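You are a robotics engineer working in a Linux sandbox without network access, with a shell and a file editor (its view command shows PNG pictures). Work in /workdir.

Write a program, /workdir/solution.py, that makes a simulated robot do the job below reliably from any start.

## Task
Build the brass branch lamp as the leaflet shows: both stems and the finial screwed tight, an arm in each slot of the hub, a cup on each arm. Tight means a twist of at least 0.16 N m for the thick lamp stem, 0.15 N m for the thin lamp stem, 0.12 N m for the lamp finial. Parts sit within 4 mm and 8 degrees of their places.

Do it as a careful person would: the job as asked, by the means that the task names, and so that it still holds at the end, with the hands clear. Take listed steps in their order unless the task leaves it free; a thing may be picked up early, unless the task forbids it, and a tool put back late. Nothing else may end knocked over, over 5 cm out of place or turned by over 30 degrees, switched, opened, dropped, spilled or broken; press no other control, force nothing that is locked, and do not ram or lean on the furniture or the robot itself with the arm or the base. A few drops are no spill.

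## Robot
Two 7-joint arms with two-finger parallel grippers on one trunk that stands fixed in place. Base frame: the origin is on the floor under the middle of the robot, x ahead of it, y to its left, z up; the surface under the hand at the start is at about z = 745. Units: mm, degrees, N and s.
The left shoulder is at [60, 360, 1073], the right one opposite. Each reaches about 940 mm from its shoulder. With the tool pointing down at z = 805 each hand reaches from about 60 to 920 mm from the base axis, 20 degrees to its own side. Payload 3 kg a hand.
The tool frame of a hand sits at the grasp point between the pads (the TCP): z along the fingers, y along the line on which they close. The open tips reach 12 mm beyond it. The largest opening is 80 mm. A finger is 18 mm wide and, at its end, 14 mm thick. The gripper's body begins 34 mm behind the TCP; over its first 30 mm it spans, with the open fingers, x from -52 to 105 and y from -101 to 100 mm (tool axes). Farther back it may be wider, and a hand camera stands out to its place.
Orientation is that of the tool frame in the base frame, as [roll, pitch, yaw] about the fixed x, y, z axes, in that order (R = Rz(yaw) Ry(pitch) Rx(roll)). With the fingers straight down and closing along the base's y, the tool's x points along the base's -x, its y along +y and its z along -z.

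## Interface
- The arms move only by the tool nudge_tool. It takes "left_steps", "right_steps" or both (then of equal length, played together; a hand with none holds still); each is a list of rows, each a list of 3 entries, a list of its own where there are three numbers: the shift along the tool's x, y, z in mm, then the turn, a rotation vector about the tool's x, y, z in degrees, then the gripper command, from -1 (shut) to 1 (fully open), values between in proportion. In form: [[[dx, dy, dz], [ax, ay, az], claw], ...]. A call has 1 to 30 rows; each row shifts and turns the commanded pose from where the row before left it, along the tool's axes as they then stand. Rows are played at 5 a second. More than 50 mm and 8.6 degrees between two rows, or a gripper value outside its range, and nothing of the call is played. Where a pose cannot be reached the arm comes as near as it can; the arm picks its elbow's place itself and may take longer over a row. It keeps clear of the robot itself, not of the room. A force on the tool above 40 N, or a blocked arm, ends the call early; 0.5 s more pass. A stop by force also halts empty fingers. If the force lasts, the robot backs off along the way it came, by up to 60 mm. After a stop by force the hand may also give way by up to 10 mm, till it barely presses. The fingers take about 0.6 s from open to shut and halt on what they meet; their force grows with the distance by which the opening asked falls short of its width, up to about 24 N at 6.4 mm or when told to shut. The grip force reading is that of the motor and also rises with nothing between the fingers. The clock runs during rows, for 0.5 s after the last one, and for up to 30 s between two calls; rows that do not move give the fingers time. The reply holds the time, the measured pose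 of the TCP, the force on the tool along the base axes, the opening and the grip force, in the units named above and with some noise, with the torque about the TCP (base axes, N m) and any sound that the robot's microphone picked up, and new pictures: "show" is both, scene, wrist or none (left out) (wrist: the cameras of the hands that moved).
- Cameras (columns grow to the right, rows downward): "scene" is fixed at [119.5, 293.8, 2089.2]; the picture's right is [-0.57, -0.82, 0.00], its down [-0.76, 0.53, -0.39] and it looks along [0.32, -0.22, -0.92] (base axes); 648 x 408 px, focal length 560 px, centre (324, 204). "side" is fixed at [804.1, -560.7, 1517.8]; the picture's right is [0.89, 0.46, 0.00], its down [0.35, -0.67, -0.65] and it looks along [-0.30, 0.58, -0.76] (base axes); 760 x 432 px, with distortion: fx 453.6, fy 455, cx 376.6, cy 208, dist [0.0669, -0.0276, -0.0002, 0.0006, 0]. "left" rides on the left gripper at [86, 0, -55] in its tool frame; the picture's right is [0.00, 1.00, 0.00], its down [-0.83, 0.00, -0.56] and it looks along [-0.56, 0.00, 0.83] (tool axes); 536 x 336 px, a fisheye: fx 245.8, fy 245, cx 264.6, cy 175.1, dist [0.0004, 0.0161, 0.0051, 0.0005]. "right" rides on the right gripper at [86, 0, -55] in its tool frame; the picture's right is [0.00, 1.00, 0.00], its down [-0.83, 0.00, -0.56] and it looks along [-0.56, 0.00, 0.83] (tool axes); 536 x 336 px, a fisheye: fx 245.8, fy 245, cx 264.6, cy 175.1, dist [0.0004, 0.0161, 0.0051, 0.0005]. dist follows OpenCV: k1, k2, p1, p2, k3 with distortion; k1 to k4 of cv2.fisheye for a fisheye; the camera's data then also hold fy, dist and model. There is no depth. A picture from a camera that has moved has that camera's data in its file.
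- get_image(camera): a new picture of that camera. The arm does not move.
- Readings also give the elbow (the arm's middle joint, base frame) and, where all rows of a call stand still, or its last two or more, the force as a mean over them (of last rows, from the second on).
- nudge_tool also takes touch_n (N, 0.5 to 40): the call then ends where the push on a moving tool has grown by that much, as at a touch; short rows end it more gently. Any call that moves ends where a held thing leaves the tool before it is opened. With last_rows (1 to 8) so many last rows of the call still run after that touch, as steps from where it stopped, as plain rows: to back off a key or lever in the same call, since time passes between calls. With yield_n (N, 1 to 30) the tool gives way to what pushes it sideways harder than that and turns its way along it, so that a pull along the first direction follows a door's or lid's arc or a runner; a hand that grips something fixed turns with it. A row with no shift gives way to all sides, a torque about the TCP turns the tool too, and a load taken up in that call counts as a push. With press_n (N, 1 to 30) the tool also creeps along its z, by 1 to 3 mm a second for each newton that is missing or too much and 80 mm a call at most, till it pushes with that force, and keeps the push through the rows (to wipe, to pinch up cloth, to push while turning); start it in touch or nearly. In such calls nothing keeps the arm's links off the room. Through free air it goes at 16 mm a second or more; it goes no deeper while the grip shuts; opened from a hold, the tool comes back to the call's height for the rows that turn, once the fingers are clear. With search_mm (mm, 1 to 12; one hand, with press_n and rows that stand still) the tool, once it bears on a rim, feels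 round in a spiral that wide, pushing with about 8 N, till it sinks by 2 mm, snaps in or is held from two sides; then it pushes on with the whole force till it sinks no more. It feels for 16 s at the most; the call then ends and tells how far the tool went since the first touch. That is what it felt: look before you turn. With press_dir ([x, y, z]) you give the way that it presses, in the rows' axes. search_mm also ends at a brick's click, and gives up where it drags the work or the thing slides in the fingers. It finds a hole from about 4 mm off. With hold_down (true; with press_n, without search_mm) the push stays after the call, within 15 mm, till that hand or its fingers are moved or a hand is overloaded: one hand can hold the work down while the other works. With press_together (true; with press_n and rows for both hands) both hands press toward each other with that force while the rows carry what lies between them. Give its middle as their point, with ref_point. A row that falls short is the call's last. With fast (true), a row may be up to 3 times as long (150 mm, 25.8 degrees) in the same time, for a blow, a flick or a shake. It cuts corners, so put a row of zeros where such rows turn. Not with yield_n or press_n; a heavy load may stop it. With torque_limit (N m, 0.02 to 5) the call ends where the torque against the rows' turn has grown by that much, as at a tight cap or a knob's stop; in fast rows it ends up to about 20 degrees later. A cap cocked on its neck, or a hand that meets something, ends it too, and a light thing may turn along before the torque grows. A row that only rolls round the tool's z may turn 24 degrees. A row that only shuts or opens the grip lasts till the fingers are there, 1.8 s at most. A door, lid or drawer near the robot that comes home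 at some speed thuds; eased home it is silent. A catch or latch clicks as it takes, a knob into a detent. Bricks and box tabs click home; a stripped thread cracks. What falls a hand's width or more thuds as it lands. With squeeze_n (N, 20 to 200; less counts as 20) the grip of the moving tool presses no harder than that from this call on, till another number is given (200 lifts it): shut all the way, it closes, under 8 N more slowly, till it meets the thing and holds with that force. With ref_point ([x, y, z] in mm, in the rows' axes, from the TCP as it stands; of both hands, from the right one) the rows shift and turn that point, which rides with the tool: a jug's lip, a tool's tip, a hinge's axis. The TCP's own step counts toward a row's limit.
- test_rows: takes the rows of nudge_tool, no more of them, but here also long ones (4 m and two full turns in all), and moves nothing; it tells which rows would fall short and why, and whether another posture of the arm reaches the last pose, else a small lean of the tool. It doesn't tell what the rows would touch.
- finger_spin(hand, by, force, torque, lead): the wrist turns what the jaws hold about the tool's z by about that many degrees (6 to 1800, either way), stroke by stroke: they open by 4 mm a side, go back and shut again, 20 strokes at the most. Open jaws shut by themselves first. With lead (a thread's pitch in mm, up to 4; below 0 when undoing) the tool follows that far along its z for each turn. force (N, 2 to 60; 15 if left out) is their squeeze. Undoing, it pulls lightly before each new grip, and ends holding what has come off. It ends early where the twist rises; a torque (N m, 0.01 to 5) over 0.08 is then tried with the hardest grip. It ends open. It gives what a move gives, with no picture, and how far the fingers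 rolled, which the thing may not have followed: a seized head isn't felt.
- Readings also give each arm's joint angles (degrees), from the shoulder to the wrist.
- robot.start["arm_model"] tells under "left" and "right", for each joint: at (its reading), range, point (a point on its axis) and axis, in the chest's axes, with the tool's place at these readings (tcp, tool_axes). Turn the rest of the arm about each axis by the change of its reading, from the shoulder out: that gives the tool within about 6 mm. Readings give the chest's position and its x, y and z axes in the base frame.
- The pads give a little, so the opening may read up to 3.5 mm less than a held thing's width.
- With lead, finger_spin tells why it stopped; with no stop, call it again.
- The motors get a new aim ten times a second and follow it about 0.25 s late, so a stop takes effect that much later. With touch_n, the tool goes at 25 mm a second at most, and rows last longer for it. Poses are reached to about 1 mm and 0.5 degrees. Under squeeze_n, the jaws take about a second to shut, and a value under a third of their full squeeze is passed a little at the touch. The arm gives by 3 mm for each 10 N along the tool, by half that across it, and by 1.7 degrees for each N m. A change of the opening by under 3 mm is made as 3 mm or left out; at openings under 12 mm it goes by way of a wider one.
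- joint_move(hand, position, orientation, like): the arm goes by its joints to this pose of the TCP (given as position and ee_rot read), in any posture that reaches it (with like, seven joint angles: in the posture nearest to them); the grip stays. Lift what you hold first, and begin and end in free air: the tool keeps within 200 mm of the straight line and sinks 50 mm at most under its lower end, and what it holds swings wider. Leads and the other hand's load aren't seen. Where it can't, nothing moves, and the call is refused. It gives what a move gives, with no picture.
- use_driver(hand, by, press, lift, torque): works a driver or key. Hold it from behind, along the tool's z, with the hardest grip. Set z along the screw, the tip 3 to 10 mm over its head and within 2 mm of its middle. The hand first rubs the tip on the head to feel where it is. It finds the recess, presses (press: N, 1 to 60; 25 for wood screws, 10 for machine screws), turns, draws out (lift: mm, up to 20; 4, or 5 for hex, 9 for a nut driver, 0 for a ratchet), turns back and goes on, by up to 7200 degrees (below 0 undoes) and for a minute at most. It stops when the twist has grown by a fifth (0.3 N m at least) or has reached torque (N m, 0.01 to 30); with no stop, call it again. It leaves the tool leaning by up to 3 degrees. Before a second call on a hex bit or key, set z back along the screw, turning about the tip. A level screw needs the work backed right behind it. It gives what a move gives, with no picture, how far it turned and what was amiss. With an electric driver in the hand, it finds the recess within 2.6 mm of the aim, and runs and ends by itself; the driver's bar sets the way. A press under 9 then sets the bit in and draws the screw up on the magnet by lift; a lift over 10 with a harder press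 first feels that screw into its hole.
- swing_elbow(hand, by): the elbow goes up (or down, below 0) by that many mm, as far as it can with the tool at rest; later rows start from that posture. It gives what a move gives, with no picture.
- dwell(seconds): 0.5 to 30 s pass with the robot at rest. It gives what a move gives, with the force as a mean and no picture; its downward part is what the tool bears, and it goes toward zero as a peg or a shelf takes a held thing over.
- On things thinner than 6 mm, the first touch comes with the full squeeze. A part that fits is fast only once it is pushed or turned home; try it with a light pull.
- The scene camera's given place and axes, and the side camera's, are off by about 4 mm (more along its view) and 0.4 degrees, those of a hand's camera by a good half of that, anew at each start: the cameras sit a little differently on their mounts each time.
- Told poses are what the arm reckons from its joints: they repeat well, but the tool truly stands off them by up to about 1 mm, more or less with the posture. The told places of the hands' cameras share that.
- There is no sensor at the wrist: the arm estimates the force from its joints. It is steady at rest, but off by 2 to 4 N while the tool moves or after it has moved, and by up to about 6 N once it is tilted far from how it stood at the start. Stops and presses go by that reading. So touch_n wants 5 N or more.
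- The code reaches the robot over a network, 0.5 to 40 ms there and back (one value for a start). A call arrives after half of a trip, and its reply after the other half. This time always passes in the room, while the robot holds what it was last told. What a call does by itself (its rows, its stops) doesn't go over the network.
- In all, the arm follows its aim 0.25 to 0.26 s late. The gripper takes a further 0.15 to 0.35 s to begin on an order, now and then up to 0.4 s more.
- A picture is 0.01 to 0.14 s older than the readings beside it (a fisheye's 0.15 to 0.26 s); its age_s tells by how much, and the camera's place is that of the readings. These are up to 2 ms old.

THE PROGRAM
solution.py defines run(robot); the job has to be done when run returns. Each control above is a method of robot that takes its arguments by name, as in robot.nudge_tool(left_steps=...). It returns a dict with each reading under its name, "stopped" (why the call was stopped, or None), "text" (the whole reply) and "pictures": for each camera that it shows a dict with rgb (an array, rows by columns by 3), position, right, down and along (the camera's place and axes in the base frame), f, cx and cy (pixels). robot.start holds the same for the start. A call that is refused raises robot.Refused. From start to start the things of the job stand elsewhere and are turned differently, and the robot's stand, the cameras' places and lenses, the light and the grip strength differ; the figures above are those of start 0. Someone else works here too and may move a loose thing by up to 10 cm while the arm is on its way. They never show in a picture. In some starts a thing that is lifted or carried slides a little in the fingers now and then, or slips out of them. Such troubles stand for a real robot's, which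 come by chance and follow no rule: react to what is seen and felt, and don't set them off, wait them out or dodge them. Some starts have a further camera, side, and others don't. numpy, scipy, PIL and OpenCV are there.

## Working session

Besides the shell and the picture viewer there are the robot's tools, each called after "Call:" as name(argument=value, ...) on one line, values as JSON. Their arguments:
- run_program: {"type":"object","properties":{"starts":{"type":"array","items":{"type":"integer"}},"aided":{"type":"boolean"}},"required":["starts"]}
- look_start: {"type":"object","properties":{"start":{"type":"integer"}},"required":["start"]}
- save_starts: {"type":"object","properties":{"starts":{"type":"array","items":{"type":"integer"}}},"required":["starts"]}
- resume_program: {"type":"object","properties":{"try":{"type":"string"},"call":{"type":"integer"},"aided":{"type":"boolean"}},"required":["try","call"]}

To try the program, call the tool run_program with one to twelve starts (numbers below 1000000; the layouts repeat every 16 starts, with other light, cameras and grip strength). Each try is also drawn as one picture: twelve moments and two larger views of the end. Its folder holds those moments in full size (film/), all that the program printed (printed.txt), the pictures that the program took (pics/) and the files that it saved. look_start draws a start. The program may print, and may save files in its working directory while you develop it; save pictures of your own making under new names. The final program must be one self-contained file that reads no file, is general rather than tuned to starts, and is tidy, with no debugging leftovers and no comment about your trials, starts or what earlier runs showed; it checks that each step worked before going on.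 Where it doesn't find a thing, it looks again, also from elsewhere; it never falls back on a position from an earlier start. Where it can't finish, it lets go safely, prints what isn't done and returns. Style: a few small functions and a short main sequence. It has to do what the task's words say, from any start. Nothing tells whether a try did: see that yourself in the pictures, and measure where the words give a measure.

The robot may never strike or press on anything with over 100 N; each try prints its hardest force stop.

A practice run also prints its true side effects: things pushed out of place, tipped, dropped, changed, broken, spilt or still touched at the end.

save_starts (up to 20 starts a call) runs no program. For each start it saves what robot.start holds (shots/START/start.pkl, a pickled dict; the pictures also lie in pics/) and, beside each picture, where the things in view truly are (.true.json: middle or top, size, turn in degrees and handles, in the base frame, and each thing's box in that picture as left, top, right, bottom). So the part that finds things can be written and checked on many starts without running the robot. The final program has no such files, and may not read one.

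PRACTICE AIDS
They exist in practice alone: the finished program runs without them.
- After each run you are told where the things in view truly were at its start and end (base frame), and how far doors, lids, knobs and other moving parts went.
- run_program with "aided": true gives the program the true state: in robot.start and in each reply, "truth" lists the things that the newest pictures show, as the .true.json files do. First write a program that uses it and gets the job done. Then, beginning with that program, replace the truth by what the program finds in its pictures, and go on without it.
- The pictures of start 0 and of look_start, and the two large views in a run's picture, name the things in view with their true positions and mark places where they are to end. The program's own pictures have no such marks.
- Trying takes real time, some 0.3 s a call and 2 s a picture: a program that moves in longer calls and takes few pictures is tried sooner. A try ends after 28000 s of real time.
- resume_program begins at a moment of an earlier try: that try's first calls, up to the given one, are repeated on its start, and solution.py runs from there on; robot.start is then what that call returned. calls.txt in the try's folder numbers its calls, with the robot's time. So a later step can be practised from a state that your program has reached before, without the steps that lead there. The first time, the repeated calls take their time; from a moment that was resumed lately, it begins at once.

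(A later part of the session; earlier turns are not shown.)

```bash
cd /workdir; cat src/a_geom.py src/b_shapes.py src/c_vision.py
```

```text
"""Builds the brass branch lamp in the leaflet's order.

Poses are 4 x 4 matrices in the base frame; lengths are in mm and angles in degrees.
"""
import time
import warnings
from collections import namedtuple
from contextlib import suppress
from copy import copy
from functools import cache
from itertools import product

import cv2
import numpy as np
from scipy.sparse.csgraph import dijkstra
from scipy.spatial import ConvexHull, cKDTree
from scipy.spatial.distance import cdist
from scipy.spatial.transform import Rotation

X, Y, Z = np.eye(3)
TABLE, BOARD = 745, 753   # heights of the table and of the green board on it


class Trouble(Exception):
    """A step has not worked."""


# ---------------------------------------------------------------- poses

def pose(rotation=np.eye(3), position=(0, 0, 0)):
    rotation, position = np.asarray(rotation, float), np.asarray(position, float)
    out = np.zeros(np.broadcast_shapes(rotation.shape[:-2], position.shape[:-1]) + (4, 4))
    out[..., :3, :3], out[..., :3, 3], out[..., 3, 3] = rotation, position, 1
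    return out


def shift(x=0, y=0, z=0):
    return pose(position=np.stack(np.broadcast_arrays(x, y, z), -1))


def turn(axis, angle=1):
    vector = np.multiply.outer(angle, axis)
    matrices = Rotation.from_rotvec(vector.reshape(-1, 3), degrees=True).as_matrix()
    return pose(matrices.reshape(vector.shape + (3,)))


def inverse(frame):
    return np.linalg.inv(frame)


def apply(frame, points):
    """One point, or rows of points, carried by a pose or by each of many poses."""
    moved = np.asarray(points) @ np.swapaxes(frame[..., :3, :3], -1, -2)
    return moved + (frame[..., :3, 3] if np.ndim(points) == 1 else frame[..., None, :3, 3])


def rotation_vector(frame):
    return Rotation.from_matrix(frame[..., :3, :3]).as_rotvec(degrees=True)


def norm(vectors):
    return np.linalg.norm(vectors, axis=-1)


def gap(a, b):
    """The distance and the angle between two poses."""
    return norm(a[..., :3, 3] - b[..., :3, 3]), norm(rotation_vector(inverse(a) @ b))


def between(a, b, share):
    """The poses at these shares of the straight way from a to b."""
    path = a @ turn(rotation_vector(inverse(a) @ b), share)
    path[..., :3, 3] += np.multiply.outer(share, (b - a)[:3, 3])
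    return path


def line(a, b, step=25):
    """Poses from a, left out, straight to b."""
    count = int(np.ceil(max(*np.divide(gap(a, b), (step, 8)), 1)))
    return between(a, b, np.arange(1, count + 1) / count)


def yaws(step):
    return turn(Z, np.arange(0, 360, step))


DOWN = turn(Y, 180)


# ---------------------------------------------------------------- shapes

def box(xs, ys, zs):
    return np.array([(x, y, z) for x in xs for y in ys for z in zs], float)


def lathe(profile, sides=24):
    """The convex pieces of a turned part, from its radii and heights."""
    run = np.diff(profile, axis=0)
    hollows = 1 + np.flatnonzero(run[:-1, 0] * run[1:, 1] < run[:-1, 1] * run[1:, 0])
    ends, ring = [0, *hollows, len(run)], apply(yaws(360 / sides), X)
    return [np.vstack([r * ring + z * Z for r, z in profile[a:b + 1]]) for a, b in zip(ends, ends[1:])]


def plates(*outlines):
    return [np.array([(x, y, z) for x, z in corners for y in (-2.1, 2.1)]) for corners in outlines]


def skin(pieces, step):
    """Points on the surface of convex pieces, about a step apart."""
    random, points = np.random.default_rng(0), list(pieces)
    for piece in pieces:
        faces = piece[ConvexHull(piece).simplices]
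        areas = norm(np.cross(faces[:, 1] - faces[:, 0], faces[:, 2] - faces[:, 0]))
        chosen = random.choice(len(faces), int(3 * areas.sum() / step ** 2), p=areas / areas.sum())
        points.append((random.dirichlet([0.6] * 3, len(chosen))[:, None] @ faces[chosen])[:, 0])
    points = np.vstack(points)
    return points[np.unique(np.floor(points / step), axis=0, return_index=True)[1]]


class Outline:
    """Convex pieces, as a camera sees them: brass, or dark on brass."""

    def __init__(self, pieces, dark=False):
        self.pieces, self.dark, self.corners = pieces, dark, np.vstack(pieces)
        ends = np.cumsum([len(piece) for piece in pieces])
        self.spans = list(zip([0, *ends], ends))
        self.middle = (self.corners.min(0) + self.corners.max(0)) / 2
        self.outlines = [self]


class Shape(Outline):
    """A kind of part.

    rests:   its attitudes when it lies about; core is a point well inside it
    grasps:  poses of the tool on it and the widths there; seating counts the first ones, which may seat it
    step:    the turn about its axis after which it looks the same
    seat:    how far above its carrier it sits; entry is how far its tip goes into or over the carrier
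    thread:  how far it is then screwed down; twist is the torque that it needs, in N m
    """

    def __init__(self, name, pieces, core, rests, grasps, seating=1, step=30, seat=0, entry=0, tip=(0, 0, 0),
                 thread=0, twist=0):
        super().__init__(pieces)
        self.name, self.core, self.rests, self.step = name, np.array(core, float), rests, step
        self.seat, self.entry, self.tip, self.thread, self.twist = seat, entry, np.array(tip), thread, twist
        self.cloud, self.turns = skin(pieces, 3.5), yaws(step)
        self.grasps, self.widths = (np.array(column) for column in zip(*grasps))
        self.seating = np.arange(len(grasps)) < seating


def leaning(*angles):
    return list(turn(Y, np.array(angles)))


def across(height, width, *leans):
    """Grasps across a turned part: from its top (a lean of 0), its side or its bottom."""
    return [(shift(z=height) @ lean @ DOWN, width) for lean in leaning(*leans)]


def by_faces(x, z, *leans, sides=(0, 180)):
    """Grasps on the two faces of an arm, with the camera toward its tab (side 0) or toward its pin."""
    return [(shift(x, 0, z) @ lean @ turn(Z, side) @ DOWN, 4.2) for lean in leaning(*leans) for side in sides]


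def by_edges(x, z, slope, width, *leans):
    """Grasps on two edges of an arm, from either face."""
    return [(shift(x, 0, z) @ turn(Y, slope) @ turn(X, face) @ shift(z=6) @ lean @ turn(Z, side) @ DOWN, width)
            for lean in leaning(*leans) for face in (90, -90) for side in (0, 180)]


FOOT = Shape("foot", lathe([(65.5, 0), (66.1, 5), (61, 8), (40, 14), (15, 26), (18, 28), (18, 32), (4.5, 32), (4.5, 41)], 48),
             (0, 0, 5), leaning(0), across(38, 36, 0))
THICK = Shape("thick stem", lathe([(17.9, 0), (17.9, 10.6), (9.6, 15.7), (16.1, 23), (16.1, 42.9), (9.1, 51), (16.9, 56.2),
                                   (16.9, 60.2), (3.9, 60.2), (3.9, 89.7)]),
              (0, 0, 30), leaning(0, 90), across(61, 33.8, 0) + across(31, 32.2, -90, -72, 118),
              seat=32, entry=9, thread=5, twist=0.16)
HUB = Shape("hub", lathe([(29.8, 0), (29.8, 20), (28.1, 21.7)], 40),
            (0, 0, 11), leaning(0, 180), [(turn(Z, yaw) @ shift(z=16) @ DOWN, 60) for yaw in (0, 36)] + across(6, 60, 180),
            seating=2, step=72, seat=60, entry=30)
THIN = Shape("thin stem", lathe([(11.9, 0), (11.9, 10.5), (7.2, 16.5), (12.2, 23.7), (12.2, 43.5), (6.1, 52.1), (11, 59.3),
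                                 (11, 62.5), (3, 62.5), (3, 94.2)]),
             (0, 0, 33), leaning(0, 90), across(66, 22, 0) + across(33, 24.5, -90, -72, 118),
             seat=22, entry=8, thread=6, twist=0.15)
DISH = Shape("dish", lathe([(20.6, 0), (30.7, 7.5), (37, 13.8)], 10) + lathe([(9, 0), (9, 24)]),
             (0, 0, 10), leaning(0, 180, 162), across(25, 18, 0) + across(7, 70, 180, 162),
             step=36, seat=62, entry=32)
FINIAL = Shape("finial", lathe([(8.8, 0), (8.8, 10.6), (6.2, 13.3), (12.2, 18.4), (12.2, 30), (3.9, 41.2), (1.2, 47.8)]),
               (0, 0, 24), leaning(0, 92), across(31.5, 24.5, 0) + across(3, 17.6, -90, -75, 118),
               seat=24, entry=8, thread=6, twist=0.12)
CUP = Shape("cup", lathe([(12, 0), (12, 1.6), (6.5, 4), (6.5, 8)])
            + lathe([(6.7, 8), (13.5, 12.1), (19.1, 18.9), (22, 26.6)], 10),
            (0, 0, 20), leaning(0, 180, 66), across(26, 42, 0) + across(-2, 24, 180, -66, -90, 90),
            step=36, seat=12, entry=10.5)

PIN = shift(x=32)   # where an arm carries its cup
ARM_SEATING = [grasp for x, z, lean in [(13, 1, 20), (11, 1, 24), (10, 1, 28), (8, 2, 33), (6, 3, 40)]
               for grasp in by_faces(x, z, lean, sides=[180])]
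ARM = Shape("arm", plates([(-43, -3.9), (-43, -19.3), (-41.4, -22.5), (-34.4, -22.5), (-32.8, -19.3), (-32.8, -3.9)],
                          [(-43, -3.9), (-43, 10.4), (-28.2, 15.5), (-13.3, 10), (-23.9, -3.9)],
                          [(-23.9, -3.9), (-13.3, 10), (4.8, 4.6), (5.5, -12.8), (-10.8, -9.5)],
                          [(4.8, 4.6), (17.7, 5.5), (21.8, -8.9), (5.5, -12.8)],
                          [(17.7, 5.5), (24.7, 9.5), (37.3, 9.5), (36, 2.2), (21.8, -8.9)])
            + [apply(PIN, piece) for piece in lathe([(7.7, 9.5), (7.7, 12), (3, 12), (3, 20.2), (1.5, 22.4)], 16)],
            (-3, 0, -3), leaning(2, 14) + list(turn(Y, -4) @ turn(X, np.array([90, -90]))),
            ARM_SEATING + by_faces(8, 0, 0, 12) + by_faces(-24, 9, -45, sides=[0]) + by_faces(-36, 3, -100)
            + by_faces(-28, 15, -14) + by_faces(-10, 6, -14)
            + by_edges(-37.9, -21, 90, 9.5, 0, 12, -25) + by_edges(-3, -2, 14, 17.5, 0, -20, 20) + by_edges(12, -3, -9, 16.5, 0)
            + by_edges(-24, 5, 12, 19, 0) + by_edges(32, 22, 90, 6, 0),
            seating=len(ARM_SEATING), step=360, entry=19.3, tip=(-38, 0, -22.5))

SLOTS = Outline(list(apply(yaws(72), box((15.2, 24.8), (-2.05, 2.05), [22]))), dark=True)
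HUB.outlines.append(SLOTS)
IN_SLOTS = yaws(72) @ shift(58, 0, 25.2)   # the poses of the arms on the hub
FOOT_SPOT = np.array([20, 0])   # where the foot stands, from the board's middle
RACK = shift(np.arange(-120, 101, 55), 235, 0)   # the blocks that hold arms, from the board's middle
IN_RACK = RACK @ turn(Z, -90) @ shift(38, 0, 22.7) @ turn(Y, 2)
COLUMN = [THICK, HUB, THIN, DISH, FINIAL]
KIT = {FOOT: 1, DISH: 1, HUB: 1, THICK: 1, CUP: 5, THIN: 1, ARM: 5, FINIAL: 1}


# ---------------------------------------------------------------- pictures

MOUNT = pose(np.transpose([[0, 1, 0], [-0.829, 0, -0.559], [-0.559, 0, 0.829]]), [86, 0, -55])
BRASS_COLOUR = np.array([0.76, 0.6, 0.25])
BRASS, DARK = 3, 4   # a view's layers after red, green and blue
FAR = 2000

# A fitted pose, the share of the outline that matches, and by how many the matching points outnumber the others.
Fit = namedtuple("Fit", "pose support merit")


def distance_to(boxes, eye, rays):
    """How far the rays of an eye go till they meet one of the boxes, other than its own housing."""
    rays, distance = np.float32(np.moveaxis(rays @ eye[:3, :3].T, -1, 0)), FAR
    for limits in np.float32(boxes - eye[:3, 3:]):
        ends = limits.T[..., None, None] / rays
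        near, far = ends.min(0).max(0), ends.max(0).min(0)
        distance = np.minimum(distance, np.where((15 < near) & (near < far), near, FAR))
    return np.float32(distance)


class View:
    """One picture of a hand's camera; solids are the poses and boxes of the hands, which hide what lies behind them."""

    def __init__(self, picture, hand, solids=()):
        self.hand = hand
        self.told = pose(np.transpose([picture[k] for k in ("right", "down", "along")]), picture["position"])
        self.focal = np.array([picture["f"], picture["fy"]])
        self.centre = np.array([picture["cx"], picture["cy"]])
        self.bend = np.r_[picture["dist"][3::-1], 1]
        rgb = cv2.GaussianBlur(picture["rgb"].astype(np.float32), (0, 0), 0.5)
        red, green, blue = cv2.split(rgb + 3)
        brass = 0.5 + (np.minimum(0.58 * green, 0.8 * green - 0.21 * red) - blue) / green / 0.2
        glare = np.min([(green - 215) / 25, (green - blue - 12) / 12, (15 - np.abs(green - red)) / 8 + 1], 0)
        dark = 2 - 3 * red / cv2.morphologyEx(red, cv2.MORPH_CLOSE, np.ones((21, 21)))
        self.layers = np.dstack([rgb, np.clip(np.maximum(brass, glare), 0, 1), np.clip(dark, 0, 1)])
        spots = (np.dstack(np.indices(green.shape)[::-1]) - self.centre) / self.focal
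        self.depth = np.float32(FAR * (norm(spots) < 1.12))
        self.depth[[0, 1, -2, -1]] = self.depth[:, [0, 1, -2, -1]] = 0
        angles = norm(spots[::2, ::2])[..., None] + 1e-6
        bent = angles / np.polyval(self.bend, np.minimum(angles, 1.1) ** 2)
        rays = np.dstack([spots[::2, ::2] / angles * np.sin(bent), np.cos(bent)])
        for place, boxes in solids:
            self.depth = np.minimum(self.depth, cv2.resize(distance_to(boxes, inverse(place) @ self.frame, rays),
                                                           green.shape[::-1], interpolation=cv2.INTER_NEAREST))
        self.open = self.depth == FAR

    @property
    def frame(self):
        return self.told @ self.hand.camera_error

    def project(self, points):
        frame = self.frame
        local = (points - frame[:3, 3]) @ frame[:3, :3]
        off = np.hypot(local[..., 0], local[..., 1]) + 1e-9
        angle = np.arctan2(off, local[..., 2])
        scale = angle * np.polyval(self.bend, np.minimum(angle, 1.4) ** 2) / off
        return self.centre + self.focal * local[..., :2] * scale[..., None]


def sample(layers, pixels):
    return cv2.remap(np.ascontiguousarray(layers), pixels.astype(np.float32), None, cv2.INTER_LINEAR)


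def rim(view, shape, place):
    """Points on the outline of a shape, in its own frame, and their outward normals in the picture."""
    pixels = view.project(apply(place, shape.corners)).astype(np.float32)
    hulls = [first + cv2.convexHull(pixels[first:last], returnPoints=False)[:, 0] for first, last in shape.spans]
    tail, head = np.concatenate(hulls), np.concatenate([np.roll(hull, -1) for hull in hulls])
    run = pixels[head] - pixels[tail]
    length = norm(run) + 1e-9
    normals = run[:, ::-1] * [1, -1] / length[:, None]
    ends = np.cumsum(length)
    marks = np.arange(0, ends[-1], max(2, ends[-1] / 900))
    edge = np.searchsorted(ends, marks)
    share = ((ends[edge] - marks) / length[edge])[:, None]
    spots = pixels[head[edge]] - share * run[edge]
    beyond = (spots + 0.2 * normals[edge]) @ normals.T - (pixels[tail] * normals).sum(1)
    starts = np.cumsum([0] + [len(hull) for hull in hulls[:-1]])
    points = share * shape.corners[tail[edge]] + (1 - share) * shape.corners[head[edge]]
    keep = np.maximum.reduceat(beyond, starts, axis=1).min(1) > 0
    keep &= norm(apply(place, points) - view.frame[:3, 3]) < sample(view.depth, np.rint(spots)[None])[0]
    return points[keep], normals[edge[keep]]


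def find_edges(view, pixels, normals, reach, dark):
    """How far along each normal the shape ends, whether that edge is plain, and whether brass hides it."""
    offsets = np.arange(-reach - 2, reach + 2.1, 0.5)
    spots = pixels[:, None] + offsets[:, None] * normals[:, None]
    profile = sample(view.layers, spots)
    change = profile[:, 5:-3, :3] - profile[:, 3:-5, :3]
    gleam = 0 if dark else change @ BRASS_COLOUR
    change = np.sqrt(np.maximum((change ** 2).sum(2) - 0.9 * gleam ** 2, 0))
    inside = profile[..., DARK if dark else BRASS]
    step = np.maximum(inside[:, :-8], inside[:, 2:-6]) - np.minimum(inside[:, 8:], inside[:, 6:-2])
    score = change / (change.max(1, keepdims=True) + 1e-6) * np.clip(2 * step - 0.4, 0, 1)
    score /= 1 + (offsets[4:-4] / (1.5 * reach)) ** 2
    best = np.clip(score.argmax(1), 1, score.shape[1] - 2)
    before, peak, after = (score[np.arange(len(best)), best + i] for i in (-1, 0, 1))
    fine = np.clip((after - before) / (2 * (2 * peak - before - after) + 1e-6), -1, 1)
    middle = len(offsets) // 2
    hidden = (profile[:, middle - 3:middle + 5, BRASS].min(1) > 0.5) & (not dark)
    return offsets[4 + best] + 0.5 * fine, peak > 0.3, hidden


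def measure(view, shape, place, reach):
    """Weighted errors along an outline, their slopes and points, and how many points match and how many should."""
    local, normals = rim(view, shape, place)
    if not len(local) or shape.dark and apply(inverse(place), view.frame[:3, 3])[2] < 50:
        return np.zeros(0), np.zeros((0, 3)), np.zeros((0, 3)), 0, 0
    points = apply(place, local)
    pixels = view.project(points + np.vstack([np.zeros(3), 0.1 * np.eye(3)])[:, None])
    error, plain, hidden = find_edges(view, pixels[0], normals, reach, shape.dark)
    weight = plain / np.sqrt(1 + (error / (0.22 * reach)) ** 2) / (0.4 + 0.2 * reach)
    weight *= np.clip(2.4 - 2 * np.abs(error) / reach, 0, 1)
    slopes = ((pixels[1:] - pixels[0]) * normals).sum(2).T / 0.1
    good = plain & (np.abs(error) < 1.3)
    measure.last = pixels[0], normals, error, weight   #DEV
    return weight * error, weight[:, None] * slopes, points, good.sum(), (good | ~hidden).sum()


def change_slopes(slopes, points, frame):
    """The slopes for shifts along and turns about a frame's axes."""
    turns = np.radians(np.cross(points - frame[:3, 3], slopes))
    return np.hstack([slopes @ frame[:3, :3], turns @ frame[:3, :3]])


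def changed(change):
    return shift(*change[:3]) @ turn(change[3:])


def fit(shape, guess, views, doubt, pivot=None, start=np.zeros(6), reaches=(8, 6, 5, 4, 3, 3)):
    """Fits a shape to the views; doubt is the uncertainty of the guess along and about the axes of the pivot."""
    pivot = pose(position=apply(guess, shape.middle)) if pivot is None else pivot
    prior, change = np.diag(np.array([*doubt, 0.3]) ** -2), start   # the last unknown is by how much the shape looks too fat
    for reach in reaches:
        place = pivot @ changed(change) @ inverse(pivot) @ guess
        errors, slopes, points, good, seen = zip(*[measure(view, outline, place, reach)
                                                   for view in views for outline in shape.outlines])
        slopes = np.vstack(slopes)
        slopes = np.c_[change_slopes(slopes, np.vstack(points), pivot @ shift(*change[:3])), norm(slopes)]
        pull = slopes.T @ np.concatenate(errors) - prior[:, :6] @ change
        change = change + np.linalg.solve(slopes.T @ slopes + prior, pull)[:6]
    return Fit(pivot @ changed(change) @ inverse(pivot) @ guess, sum(good) / (sum(seen) + 12), 2 * sum(good) - sum(seen))


def locate(shape, guess, views, doubt, pivot=None):
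    """Like fit, but where the outline matches badly it also starts from poses round the guess."""
    best = fit(shape, guess, views, doubt, pivot)
    for start in np.random.default_rng(0).uniform(-2.5, 2.5, (24, 6)) * doubt:
        if best.support > 0.72:
            break
        other = fit(shape, guess, views, doubt, pivot, start)
        best = other if other.merit > best.merit + 5 else best
    return best
```

```bash
cd /workdir; cat src/d_search.py
```

```text
# ---------------------------------------------------------------- finding the parts

class Brass:
    """How surely each small cell over the board is brass, from what several views show along it."""

    CELL = np.array([2.0, 2.0, 4.0])

    def __init__(self, views, board):
        self.origin = np.r_[board - [300, 600], TABLE - 4]
        size = (300, 600, 29)
        axes = [self.origin[i] + 2 * (np.arange(0, size[i], 4) + 1.5) for i in (0, 1)]
        coarse = np.stack(np.meshgrid(self.origin[2] + 4 * np.arange(size[2]), *axes, indexing="ij"), -1)
        total, count = np.zeros((2, size[2], size[0], size[1]), np.float32)
        for view in views:
            brass = cv2.dilate(view.layers[..., BRASS], np.ones((2, 2))) * view.open
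            layers = np.dstack([brass, view.open]).astype(np.float32)
            for level, pixels in enumerate(view.project(coarse[..., [1, 2, 0]]).astype(np.float32)):
                seen = sample(layers, cv2.resize(pixels, None, fx=4, fy=4))
                total[level] += seen[..., 0]
                count[level] += seen[..., 1]
        self.cells = np.ascontiguousarray(np.moveaxis((total / np.maximum(count, 2)) ** 2, 0, 2))
        self.free = np.zeros(size[:2], bool)
        self.free[45:240, 45:-45] = True
        self.claimed = []   # the middles of the parts found

    def index(self, offsets):
        return np.rint(offsets / self.CELL).astype(int) @ (np.array(self.cells.strides) // 4)

    def columns(self, points):
        return tuple(np.rint((points[:, :2] - self.origin[:2]) / 2).astype(int).T)

    def claim(self, shape, place):
        """Marks the brass of a part as explained; tells whether the part is a new one."""
        middle = apply(place, shape.middle)
        if any(norm(middle - other) < 8 for other in self.claimed):
            return False
        self.claimed.append(middle)
        for x, y in zip(*self.columns(apply(place, shape.cloud))):
            self.free[max(x - 1, 0):x + 2, max(y - 1, 0):y + 2] = False
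        return True

    def match(self, shape, attitude, floor):
        """Scores and poses of a part that rests in this way, one for each place where it might."""
        core = apply(attitude, shape.core)
        points = apply(attitude, shape.cloud) - core
        around = np.vstack(apply(yaws(45), 5 * X)[:, None] + points)
        around = around[cKDTree(points[:, :2]).query(around[:, :2])[0] > 4.3]
        turns = turn(Z, np.arange(0, shape.step if abs(attitude[2, 2]) > 0.9999 else 360, 8))
        inner, outer = (self.index(apply(turns, np.random.default_rng(0).choice(p, 70))) for p in (points, around))
        height = floor - points[:, 2].min()
        cells = np.argwhere((self.cells[:, :, round((height - self.origin[2]) / 4)] > 0.4) & self.free)
        spots = np.c_[cells * 2 + self.origin[:2], np.full(len(cells), height)]
        flat, anchors = self.cells.ravel(), self.index(spots - self.origin)[:, None]
        spot, yaw = np.nonzero(flat[anchors[..., None] + inner[:, :12]].mean(2) > 0.45)
        scores = flat[anchors[spot] + inner[yaw]].mean(1) - flat[anchors[spot] + outer[yaw]].mean(1)
        keep = scores > 0.25
        return scores[keep], pose(position=spots[spot[keep]]) @ turns[yaw[keep]] @ shift(*-core) @ attitude


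FLAT, ASKEW = [6, 6, 0.3, 0.3, 0.3, 15], [6, 6, 4, 7, 7, 15]


def fit_resting(shape, guess, views):
    """Fits a part that rests flat, or else one that leans on something."""
    best = fit(shape, guess, views, FLAT)
    if 0.3 < best.support < 0.85:
        askew = fit(shape, best.pose, views, ASKEW)
        best = max(best, askew._replace(merit=0.85 * askew.merit), key=lambda result: result.merit)
    return best


def search(brass, views, shape, wanted, floors, likely=np.zeros((0, 4, 4))):
    """Finds up to so many parts of a shape, trying the likely poses first; returns their poses."""
    matches = [brass.match(shape, attitude, floor) for attitude in shape.rests for floor in floors]
    scores, poses = (np.concatenate(column) for column in zip((np.full(len(likely), 9), likely), *matches))
    favour = np.where(poses[:, 2, 2] > 0.999, 1.1, 1)
    scores, middles, found = scores * favour, apply(poses, shape.middle), []
    for _ in range(wanted + len(likely) + 4):
        scores *= brass.free[brass.columns(apply(poses, shape.core))]
        if len(found) == wanted or not scores.any():
            break
        near = np.flatnonzero((norm(middles - middles[scores.argmax()]) < 16) & (scores > 0.65 * scores.max()))
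        top = scores.max()   #DEV
        fits = []
        while len(fits) < 8 and scores[near].any():
            best = near[scores[near].argmax()]
            result = fit_resting(shape, poses[best], views)
            fits.append(result._replace(merit=result.merit * favour[best]))
            distance, angle = gap(poses[near], poses[best])
            scores[near[(distance < 12) & (angle < 10)]] = 0
        best = max(fits, key=lambda result: result.merit)
        search.log.append((shape, best.pose, [round(float(f[1]), 2) for f in fits], top))  #DEV
        if best.support > 0.6 and brass.claim(shape, best.pose):
            found.append(best.pose)
    return found
search.log = []  #DEV


def find_board(views):
    """The middle of the green board."""
    xs, ys = np.arange(200, 1100, 2.0), np.arange(-700, 800, 2.0)
    grid = np.stack(np.broadcast_arrays(xs[:, None], ys, BOARD), -1)
    votes = np.zeros(grid.shape[:2], np.float32)
    for view in views:
        red, green, blue = cv2.split(view.layers[..., :3])
        baize = (green > 1.25 * red + 3) & (green > 1.1 * blue)
        votes += sample(np.float32(np.where(baize, 1, -1) * view.open), view.project(grid))
    cover = cv2.blur(np.clip(votes, -1, 1), (401, 161), borderType=cv2.BORDER_CONSTANT)
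    row, column = np.unravel_index(cover.argmax(), cover.shape)
    return np.array([xs[row], ys[column]])


def landmarks(brass):
    """Rough poses of the round parts that stand upright on the board."""
    found = []
    for shape in (FOOT, DISH, HUB, THICK, CUP):
        scores, poses = brass.match(shape, np.eye(4), BOARD)
        for _ in range(KIT[shape]):
            if scores.max(initial=0) > 0.5:
                found.append((shape, poses[scores.argmax()]))
                brass.claim(*found[-1])
                scores *= norm(poses[:, :2, 3] - found[-1][1][:2, 3]) > 35
    return found


def calibrate(views, parts):
    """Finds how the cameras sit on their mounts, along with the poses of parts that stand on the board."""
    hands = list(dict.fromkeys(view.hand for view in views))
    prior = np.diag(np.array([3, 3, 4, 0.4, 0.4, 0.4] * len(hands) + [9, 9, 0.1, 0.1, 0.1, 20] * len(parts)) ** -2.0)
    change = np.zeros((len(hands) + len(parts), 6))
    for reach in (14, 12, 10, 8, 6, 4, 3, 3):
        normal, pull = prior.copy(), -prior @ change.ravel()
        for number, (shape, place) in enumerate(parts, len(hands)):
            place = shift(*change[number, :3]) @ place @ turn(change[number, 3:])
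            for view in views:
                errors, slopes, points, good, seen = measure(view, shape, place, reach)
                if reach < 5 and good < 0.5 * seen:
                    continue
                rows = np.zeros((len(errors),) + change.shape)
                rows[:, number] = change_slopes(slopes, points, pose(position=place[:3, 3]))
                rows[:, hands.index(view.hand)] = -change_slopes(slopes, points, view.frame)
                rows = rows.reshape(len(errors), change.size)
                normal += rows.T @ rows
                pull += rows.T @ errors
        change += np.linalg.solve(normal, pull).reshape(-1, 6)
        for hand, error in zip(hands, change):
            hand.camera_error = changed(error)
    return change  #DEV
```

```bash
cd /workdir; cat src/e_kin.py src/f_body.py src/g_hand.py
```

```text
# ---------------------------------------------------------------- arms

class Chain:
    """The kinematics of one arm."""

    def __init__(self, start, name):
        model = start["arm_model"][name]
        chest = pose(np.transpose(start["chest axes"]), start["chest position"])
        axes = np.array(model["axis"]) @ chest[:3, :3].T
        self.axes = axes / norm(axes)[:, None]
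        self.points = apply(chest, model["point"])
        self.cross = np.cross(np.eye(3), self.axes[:, None])
        self.at = np.array(model["at"])
        self.tool = chest @ pose(Rotation.from_matrix(np.transpose(model["tool_axes"])).as_matrix(), model["tcp"])
        self.spin = np.sign(self.axes[6] @ self.tool[:3, 2])   # the last joint's way for a clockwise roll
        self.low, self.high = np.transpose(model["range"]) + [[6], [-6]]
        self.low[[3, 5]] = 36, 4   # short of a stretched elbow and a straight wrist

    def forward(self, joints):
        """The tool's poses, and the points and axes of the joints, for rows of joint angles."""
        angle = np.radians(joints - self.at)[..., None, None]
        turns = np.eye(3) + np.sin(angle) * self.cross + (1 - np.cos(angle)) * (self.cross @ self.cross)
        moves = pose(turns, self.points - (turns @ self.points[..., None])[..., 0])
        for i in range(1, 7):
            moves[:, i] = moves[:, i - 1] @ moves[:, i]
        points = apply(moves, self.points[:, None])[:, :, 0]
        return moves[:, 6] @ self.tool, points, (moves[..., :3, :3] @ self.axes[..., None])[..., 0]

    def solve(self, goals, seeds, rounds=8):
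        """Joint angles near the seeds for the tool's poses, and how awkward they are: endlessly if out of reach."""
        joints, free = np.array(np.broadcast_to(seeds, (len(goals), 7)), float), [0, 1, 3, 4, 5]
        for _ in range(rounds):
            tool, points, axes = self.forward(joints)
            error = np.hstack([(goals - tool)[:, :3, 3] / 300, (goals - tool)[:, :3, 2]])
            slope = np.dstack([np.cross(axes, tool[:, None, :3, 3] - points) / 300, np.cross(axes, tool[:, None, :3, 2])])
            slope = slope[:, free]
            step = np.linalg.solve(slope @ np.swapaxes(slope, 1, 2) + 2e-3 * np.eye(5), slope @ error[..., None])[..., 0]
            step = np.degrees(step) / np.maximum(1, np.abs(step).max(1, keepdims=True) / 0.7)
            joints[:, free] = np.clip(joints[:, free] + step, self.low[free], self.high[free])
        roll, middle = inverse(tool) @ goals, (self.low[6] + self.high[6]) / 2
        joints[:, 6] += self.spin * np.degrees(np.arctan2(roll[:, 1, 0], roll[:, 0, 0]))
        joints[:, 6] = middle + (joints[:, 6] - middle + 180) % 360 - 180
        spare = np.minimum(joints - self.low, self.high - joints)
        awkward = (np.clip(2 - spare / 12, 0, None) ** 2).sum(1) + np.abs(joints[:, 2]) / 60
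        return joints, np.where((norm(error) < 0.004) & (spare[:, 6] > 0), awkward, np.inf)

    def reach(self, goals):
        """Like solve, with the elbow upright or, where that is awkward, swung to either side."""
        joints, awkward = self.solve(goals, [0, 20, 0, 110, 0, 60, 0], 11)
        for swing in (-30, 30):
            bad = np.flatnonzero(awkward > 0.6)
            other, cost = self.solve(goals[bad], [-swing / 2, 20, swing, 110, 0, 60, 0], 11)
            better = cost < awkward[bad]
            joints[bad[better]], awkward[bad[better]] = other[better], cost[better]
        return joints, awkward

    def links(self, joints):
        """For each row of joint angles, the balls that cover the arm down to its wrist."""
        tool, points, axes = self.forward(joints)
        shoulder, elbow, wrist = points[:, 0], points[:, 3], points[:, 5]
        balls = [(shoulder + share * (points[:, 2] - shoulder), 80) for share in (0.3, 0.55, 0.8)]
        balls += [(elbow + side * axes[:, 3], 72) for side in (-50, 50)]
        backward, rightward = (axes[:, i] * np.sign(self.axes[i] @ way) for i, way in ((4, -X), (5, -Y)))
        balls += [(wrist + back * backward + side * rightward, 64)   # the forearm bends to the right of the wrist
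                  for back, side in ((340, 0), (280, 0), (220, 0), (170, 40), (115, 62), (60, 75), (0, 80), (0, 40), (0, -10))]
        balls += [(apply(tool, -back * Z), 60) for back in (250, 195)]
        return np.stack([as_balls(*ball) for ball in balls], 1)


# ---------------------------------------------------------------- the room that a hand takes

BODY = np.array([[(-30, 30), (-102, 102), (-150, -34)],     # palm
                 [(-52, 0), (-18, 18), (-85, -45)],         # plug
                 [(65, 105), (-22, 22), (-78, -34)],        # camera
                 [(0, 85), (-12, 12), (-105, -60)],         # its bracket
                 [(-45, 45), (-45, 45), (-262, -90)]])      # wrist
FINGER = np.array([[(-9, 9), (0, 16), (-7, 12)], [(-10, 10), (6, 23), (-16, -7)], [(-10, 10), (6, 27), (-34, -16)]])
BODY_SKIN, FINGER_SKIN = skin([box(*b) for b in BODY], 13), skin([box(*b) for b in FINGER], 3.5)
BODY_CORNERS, FINGER_CORNERS = (np.vstack([box(*b) for b in boxes]) for boxes in (BODY, FINGER))
PLAY = 7   # how far each finger opens beyond what it is to take


def as_balls(points, radius=0):
    return np.concatenate([points, np.full(points.shape[:-1] + (1,), radius)], -1)


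def finger_points(width, points=FINGER_SKIN):
    one = points + width / 2 * Y
    return np.vstack([one, one * [1, -1, 1]])


def hand_boxes(width):
    """The boxes that hide things from a camera, a little larger than the hand."""
    one = FINGER + width / 2 * Y[:, None]
    return np.sort(np.vstack([BODY, one, one * [[1], [-1], [1]]])) + (-1.5, 1.5)


def hand_balls(tool, *widths):
    """Balls that cover a hand with its fingers at these openings."""
    fingers = np.vstack([finger_points(width) for width in widths])
    return np.vstack([as_balls(apply(tool, BODY_SKIN)), as_balls(apply(tool, fingers))])


def batches(count, size):
    """Slices of so many rows of that size, short enough to save memory."""
    step = 1 + 100_000 // (1 + size)
    return [slice(first, first + step) for first in range(0, count, step)]


def hand_room(tools, widths, balls, play=PLAY):
    """How near a hand at each of these poses comes to the balls, with its fingers shut to a width or opened."""
    frames, centres = np.float32(inverse(tools)[:, :3]), np.float32([*balls[:, :3].T, np.ones(len(balls))])
    halves, nearest = np.float32(np.broadcast_to(widths, len(tools))[:, None] / 2), np.zeros(len(tools))
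    for rows in batches(len(tools), len(balls)):
        x, y, z = np.swapaxes(frames[rows] @ centres, 0, 1)
        beside = np.abs(y) - halves[rows]
        beside -= np.clip(beside - 10, 0, play)
        room = np.full(x.shape, 99 + balls[:, 3], np.float32)
        for boxes, offsets in ((BODY, (x, y, z)), (FINGER, (x, beside, z))):
            for limits in boxes.tolist():
                outside = [np.maximum(low - along, along - high) for along, (low, high) in zip(offsets, limits)]
                np.minimum(room, np.maximum(np.maximum(*outside[:2]), outside[2]), out=room)
        nearest[rows] = (room - np.float32(balls[:, 3])).min(1, initial=99)
    return nearest


def ball_room(groups, balls):
    """How near each group of balls comes to the other balls."""
    centres, gaps = groups.reshape(-1, 4)[:, :3], np.zeros(groups.size // 4)
    for rows in batches(len(centres), len(balls)):
        gaps[rows] = (cdist(centres[rows], balls[:, :3]) - balls[:, 3]).min(1, initial=999)
    return (gaps.reshape(groups.shape[:2]) - groups[..., 3]).min(1)


# ---------------------------------------------------------------- parts and hands

class Part:
    """A part, at an offset from what carries it: another part, a hand or nothing."""

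    def __init__(self, shape, offset, carrier=None):
        self.shape, self.offset, self.carrier = shape, offset, carrier

    @property
    def pose(self):
        return self.carrier.pose @ self.offset if self.carrier else self.offset

    def put(self, place, carrier=None):
        self.offset, self.carrier = inverse(carrier.pose) @ place if carrier else place, carrier

    @property
    def cloud(self):
        return apply(self.pose, self.shape.cloud)


class Hand:
    """One arm with its gripper and its camera."""

    def __init__(self, robot, name):
        self.robot, self.name, self.chain = robot, name, Chain(robot.start, name)
        self.camera_error, self.opening = np.eye(4), 80
        self.part = self.hold = None   # what it holds, and by which of that shape's grasps
        self.read(robot.start)
        self.aim, self.trail = self.pose, self.joints   # the pose last asked for, and the stations of the last route

    def read(self, reply):
        position, angles, self.joints, self.width, self.force = (
            np.array(reply[f"{self.name}_{key}"]) for key in ("position", "ee_rot", "joint angles", "grip_width", "force"))
        self.torque = np.array(reply[f"{self.name}_wrist_torque"])  #DEV
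        self.pose = pose(Rotation.from_euler("xyz", angles, degrees=True).as_matrix(), position)
        log_reply(self, reply)   #DEV
        return reply

    def play(self, path=(), still=0, **options):
        """Leads the tool through poses; tells whether nothing stopped it."""
        poses = np.array([self.aim, *path])
        steps = [*(inverse(poses[:-1]) @ poses[1:]), *[np.eye(4)] * still]
        rows = [[step[:3, 3].round(4).tolist(), rotation_vector(step).round(4).tolist(), float(self.opening / 40 - 1)]
                for step in steps]
        for first in range(0, len(rows), 30):
            reply = self.robot.nudge_tool(**{self.name + "_steps": rows[first:first + 30]}, show="none", **options)
            if self.read(reply)["stopped"]:
                break
        free = not reply["stopped"] and gap(self.pose, poses[-1])[0] < 8
        self.aim = poses[-1] if free else self.pose
        return free

    def go(self, goal, step=25, **options):
        return self.play(line(self.aim, goal, step), **options)

    def mishap(self):
        """The trouble behind a move that was cut short."""
        lost = self.part and self.empty
        return Trouble(f"the {self.part.shape.name} has slipped out" if lost else f"the {self.name} arm was stopped on its way")

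    def move(self, goal, step=25):
        if not self.go(goal, step):
            raise self.mishap()

    def feel(self, goal, step=5, force=6):
        """Goes straight to a pose till something is in the way; returns how far short of it the tool stays."""
        for _ in range(5):
            before = gap(self.pose, goal)[0]
            if self.go(goal, step, touch_n=force) or not 2.5 < gap(self.pose, goal)[0] < before - 1.5:
                break
        return gap(self.pose, goal)[0]

    def swing(self, goal, joints):
        """Goes to a pose by the joints; where the tool lies flat the arm's own planner is not trusted with the way."""
        angles = np.linspace(self.joints, joints, 2 + int(np.abs(joints - self.joints).sum() / 8))
        tools = np.array([*self.chain.forward(angles[:-1])[0], goal])
        last = np.flatnonzero(tools[:, 2, 2] < -0.6).max(initial=0)
        done = last if last and self.jump(tools[last], angles[last]) else 0
        if done < len(tools) - 1:
            self.play(tools[done + 1:], fast=True)
            if gap(self.pose, goal)[0] < 8 and np.abs(joints - self.joints).max() > 12:
                self.jump(goal, joints)
        if gap(self.pose, goal)[0] > 8:
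            raise self.mishap()

    def jump(self, goal, joints):
        """One move by the joints; tells whether the robot took it on."""
        angles = Rotation.from_matrix(goal[:3, :3]).as_euler("xyz", degrees=True)
        try:
            reply = self.read(self.robot.joint_move(hand=self.name, position=goal[:3, 3].tolist(),
                                                    orientation=angles.tolist(), like=joints.tolist()))
        except self.robot.Refused:
            log("REFUSED", joints)  #DEV
            return False
        if np.abs(joints - self.joints).max() > 8: log("POSTURE", joints)  #DEV
        self.aim = self.pose
        if reply["stopped"]:
            raise self.mishap()
        return True

    def grip(self, opening):
        self.opening = min(opening, 80)
        if not self.play(still=1):
            self.play(still=1)

    def look(self):
        time.sleep(0.3)   # a picture is that old
        picture = self.robot.get_image(camera=self.name)["pictures"][self.name]
        log_picture(self, picture)   #DEV
        return View(picture, self, [(hand.pose, hand_boxes(hand.width)) for hand in (self, self.other)])

    @property
    def empty(self):
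        return not self.part or self.width < 0.4 * self.part.shape.widths[self.hold]

    @property
    def grasp(self):
        """The tool's pose on the part that it holds."""
        return inverse(self.part.offset)

    def balls(self, joints=None):
        """The whole arm as an obstacle: as it stands, or at these joint angles."""
        tool = self.pose if joints is None else self.chain.forward(joints[None])[0][0]
        links = self.chain.links((self.joints if joints is None else joints)[None])[0]
        pillar = as_balls(self.chain.points[0] - np.outer((0, 90, 180, 270), Z), 105)
        return np.vstack([hand_balls(tool, self.width)[::3], links[:-2], pillar])

    @property
    def parked(self):
        """Its joint angles when it is out of the way."""
        return np.array([-8, -20, 0, 140, 0, 60, np.clip(self.joints[6], -185, 95)])

    def effort(self, joints):
        """The cost of going to each row of joint angles, and of getting away again."""
        return np.abs(joints - self.joints).max(1) / 100 + norm((joints - self.parked)[:, :6]) / 60
```

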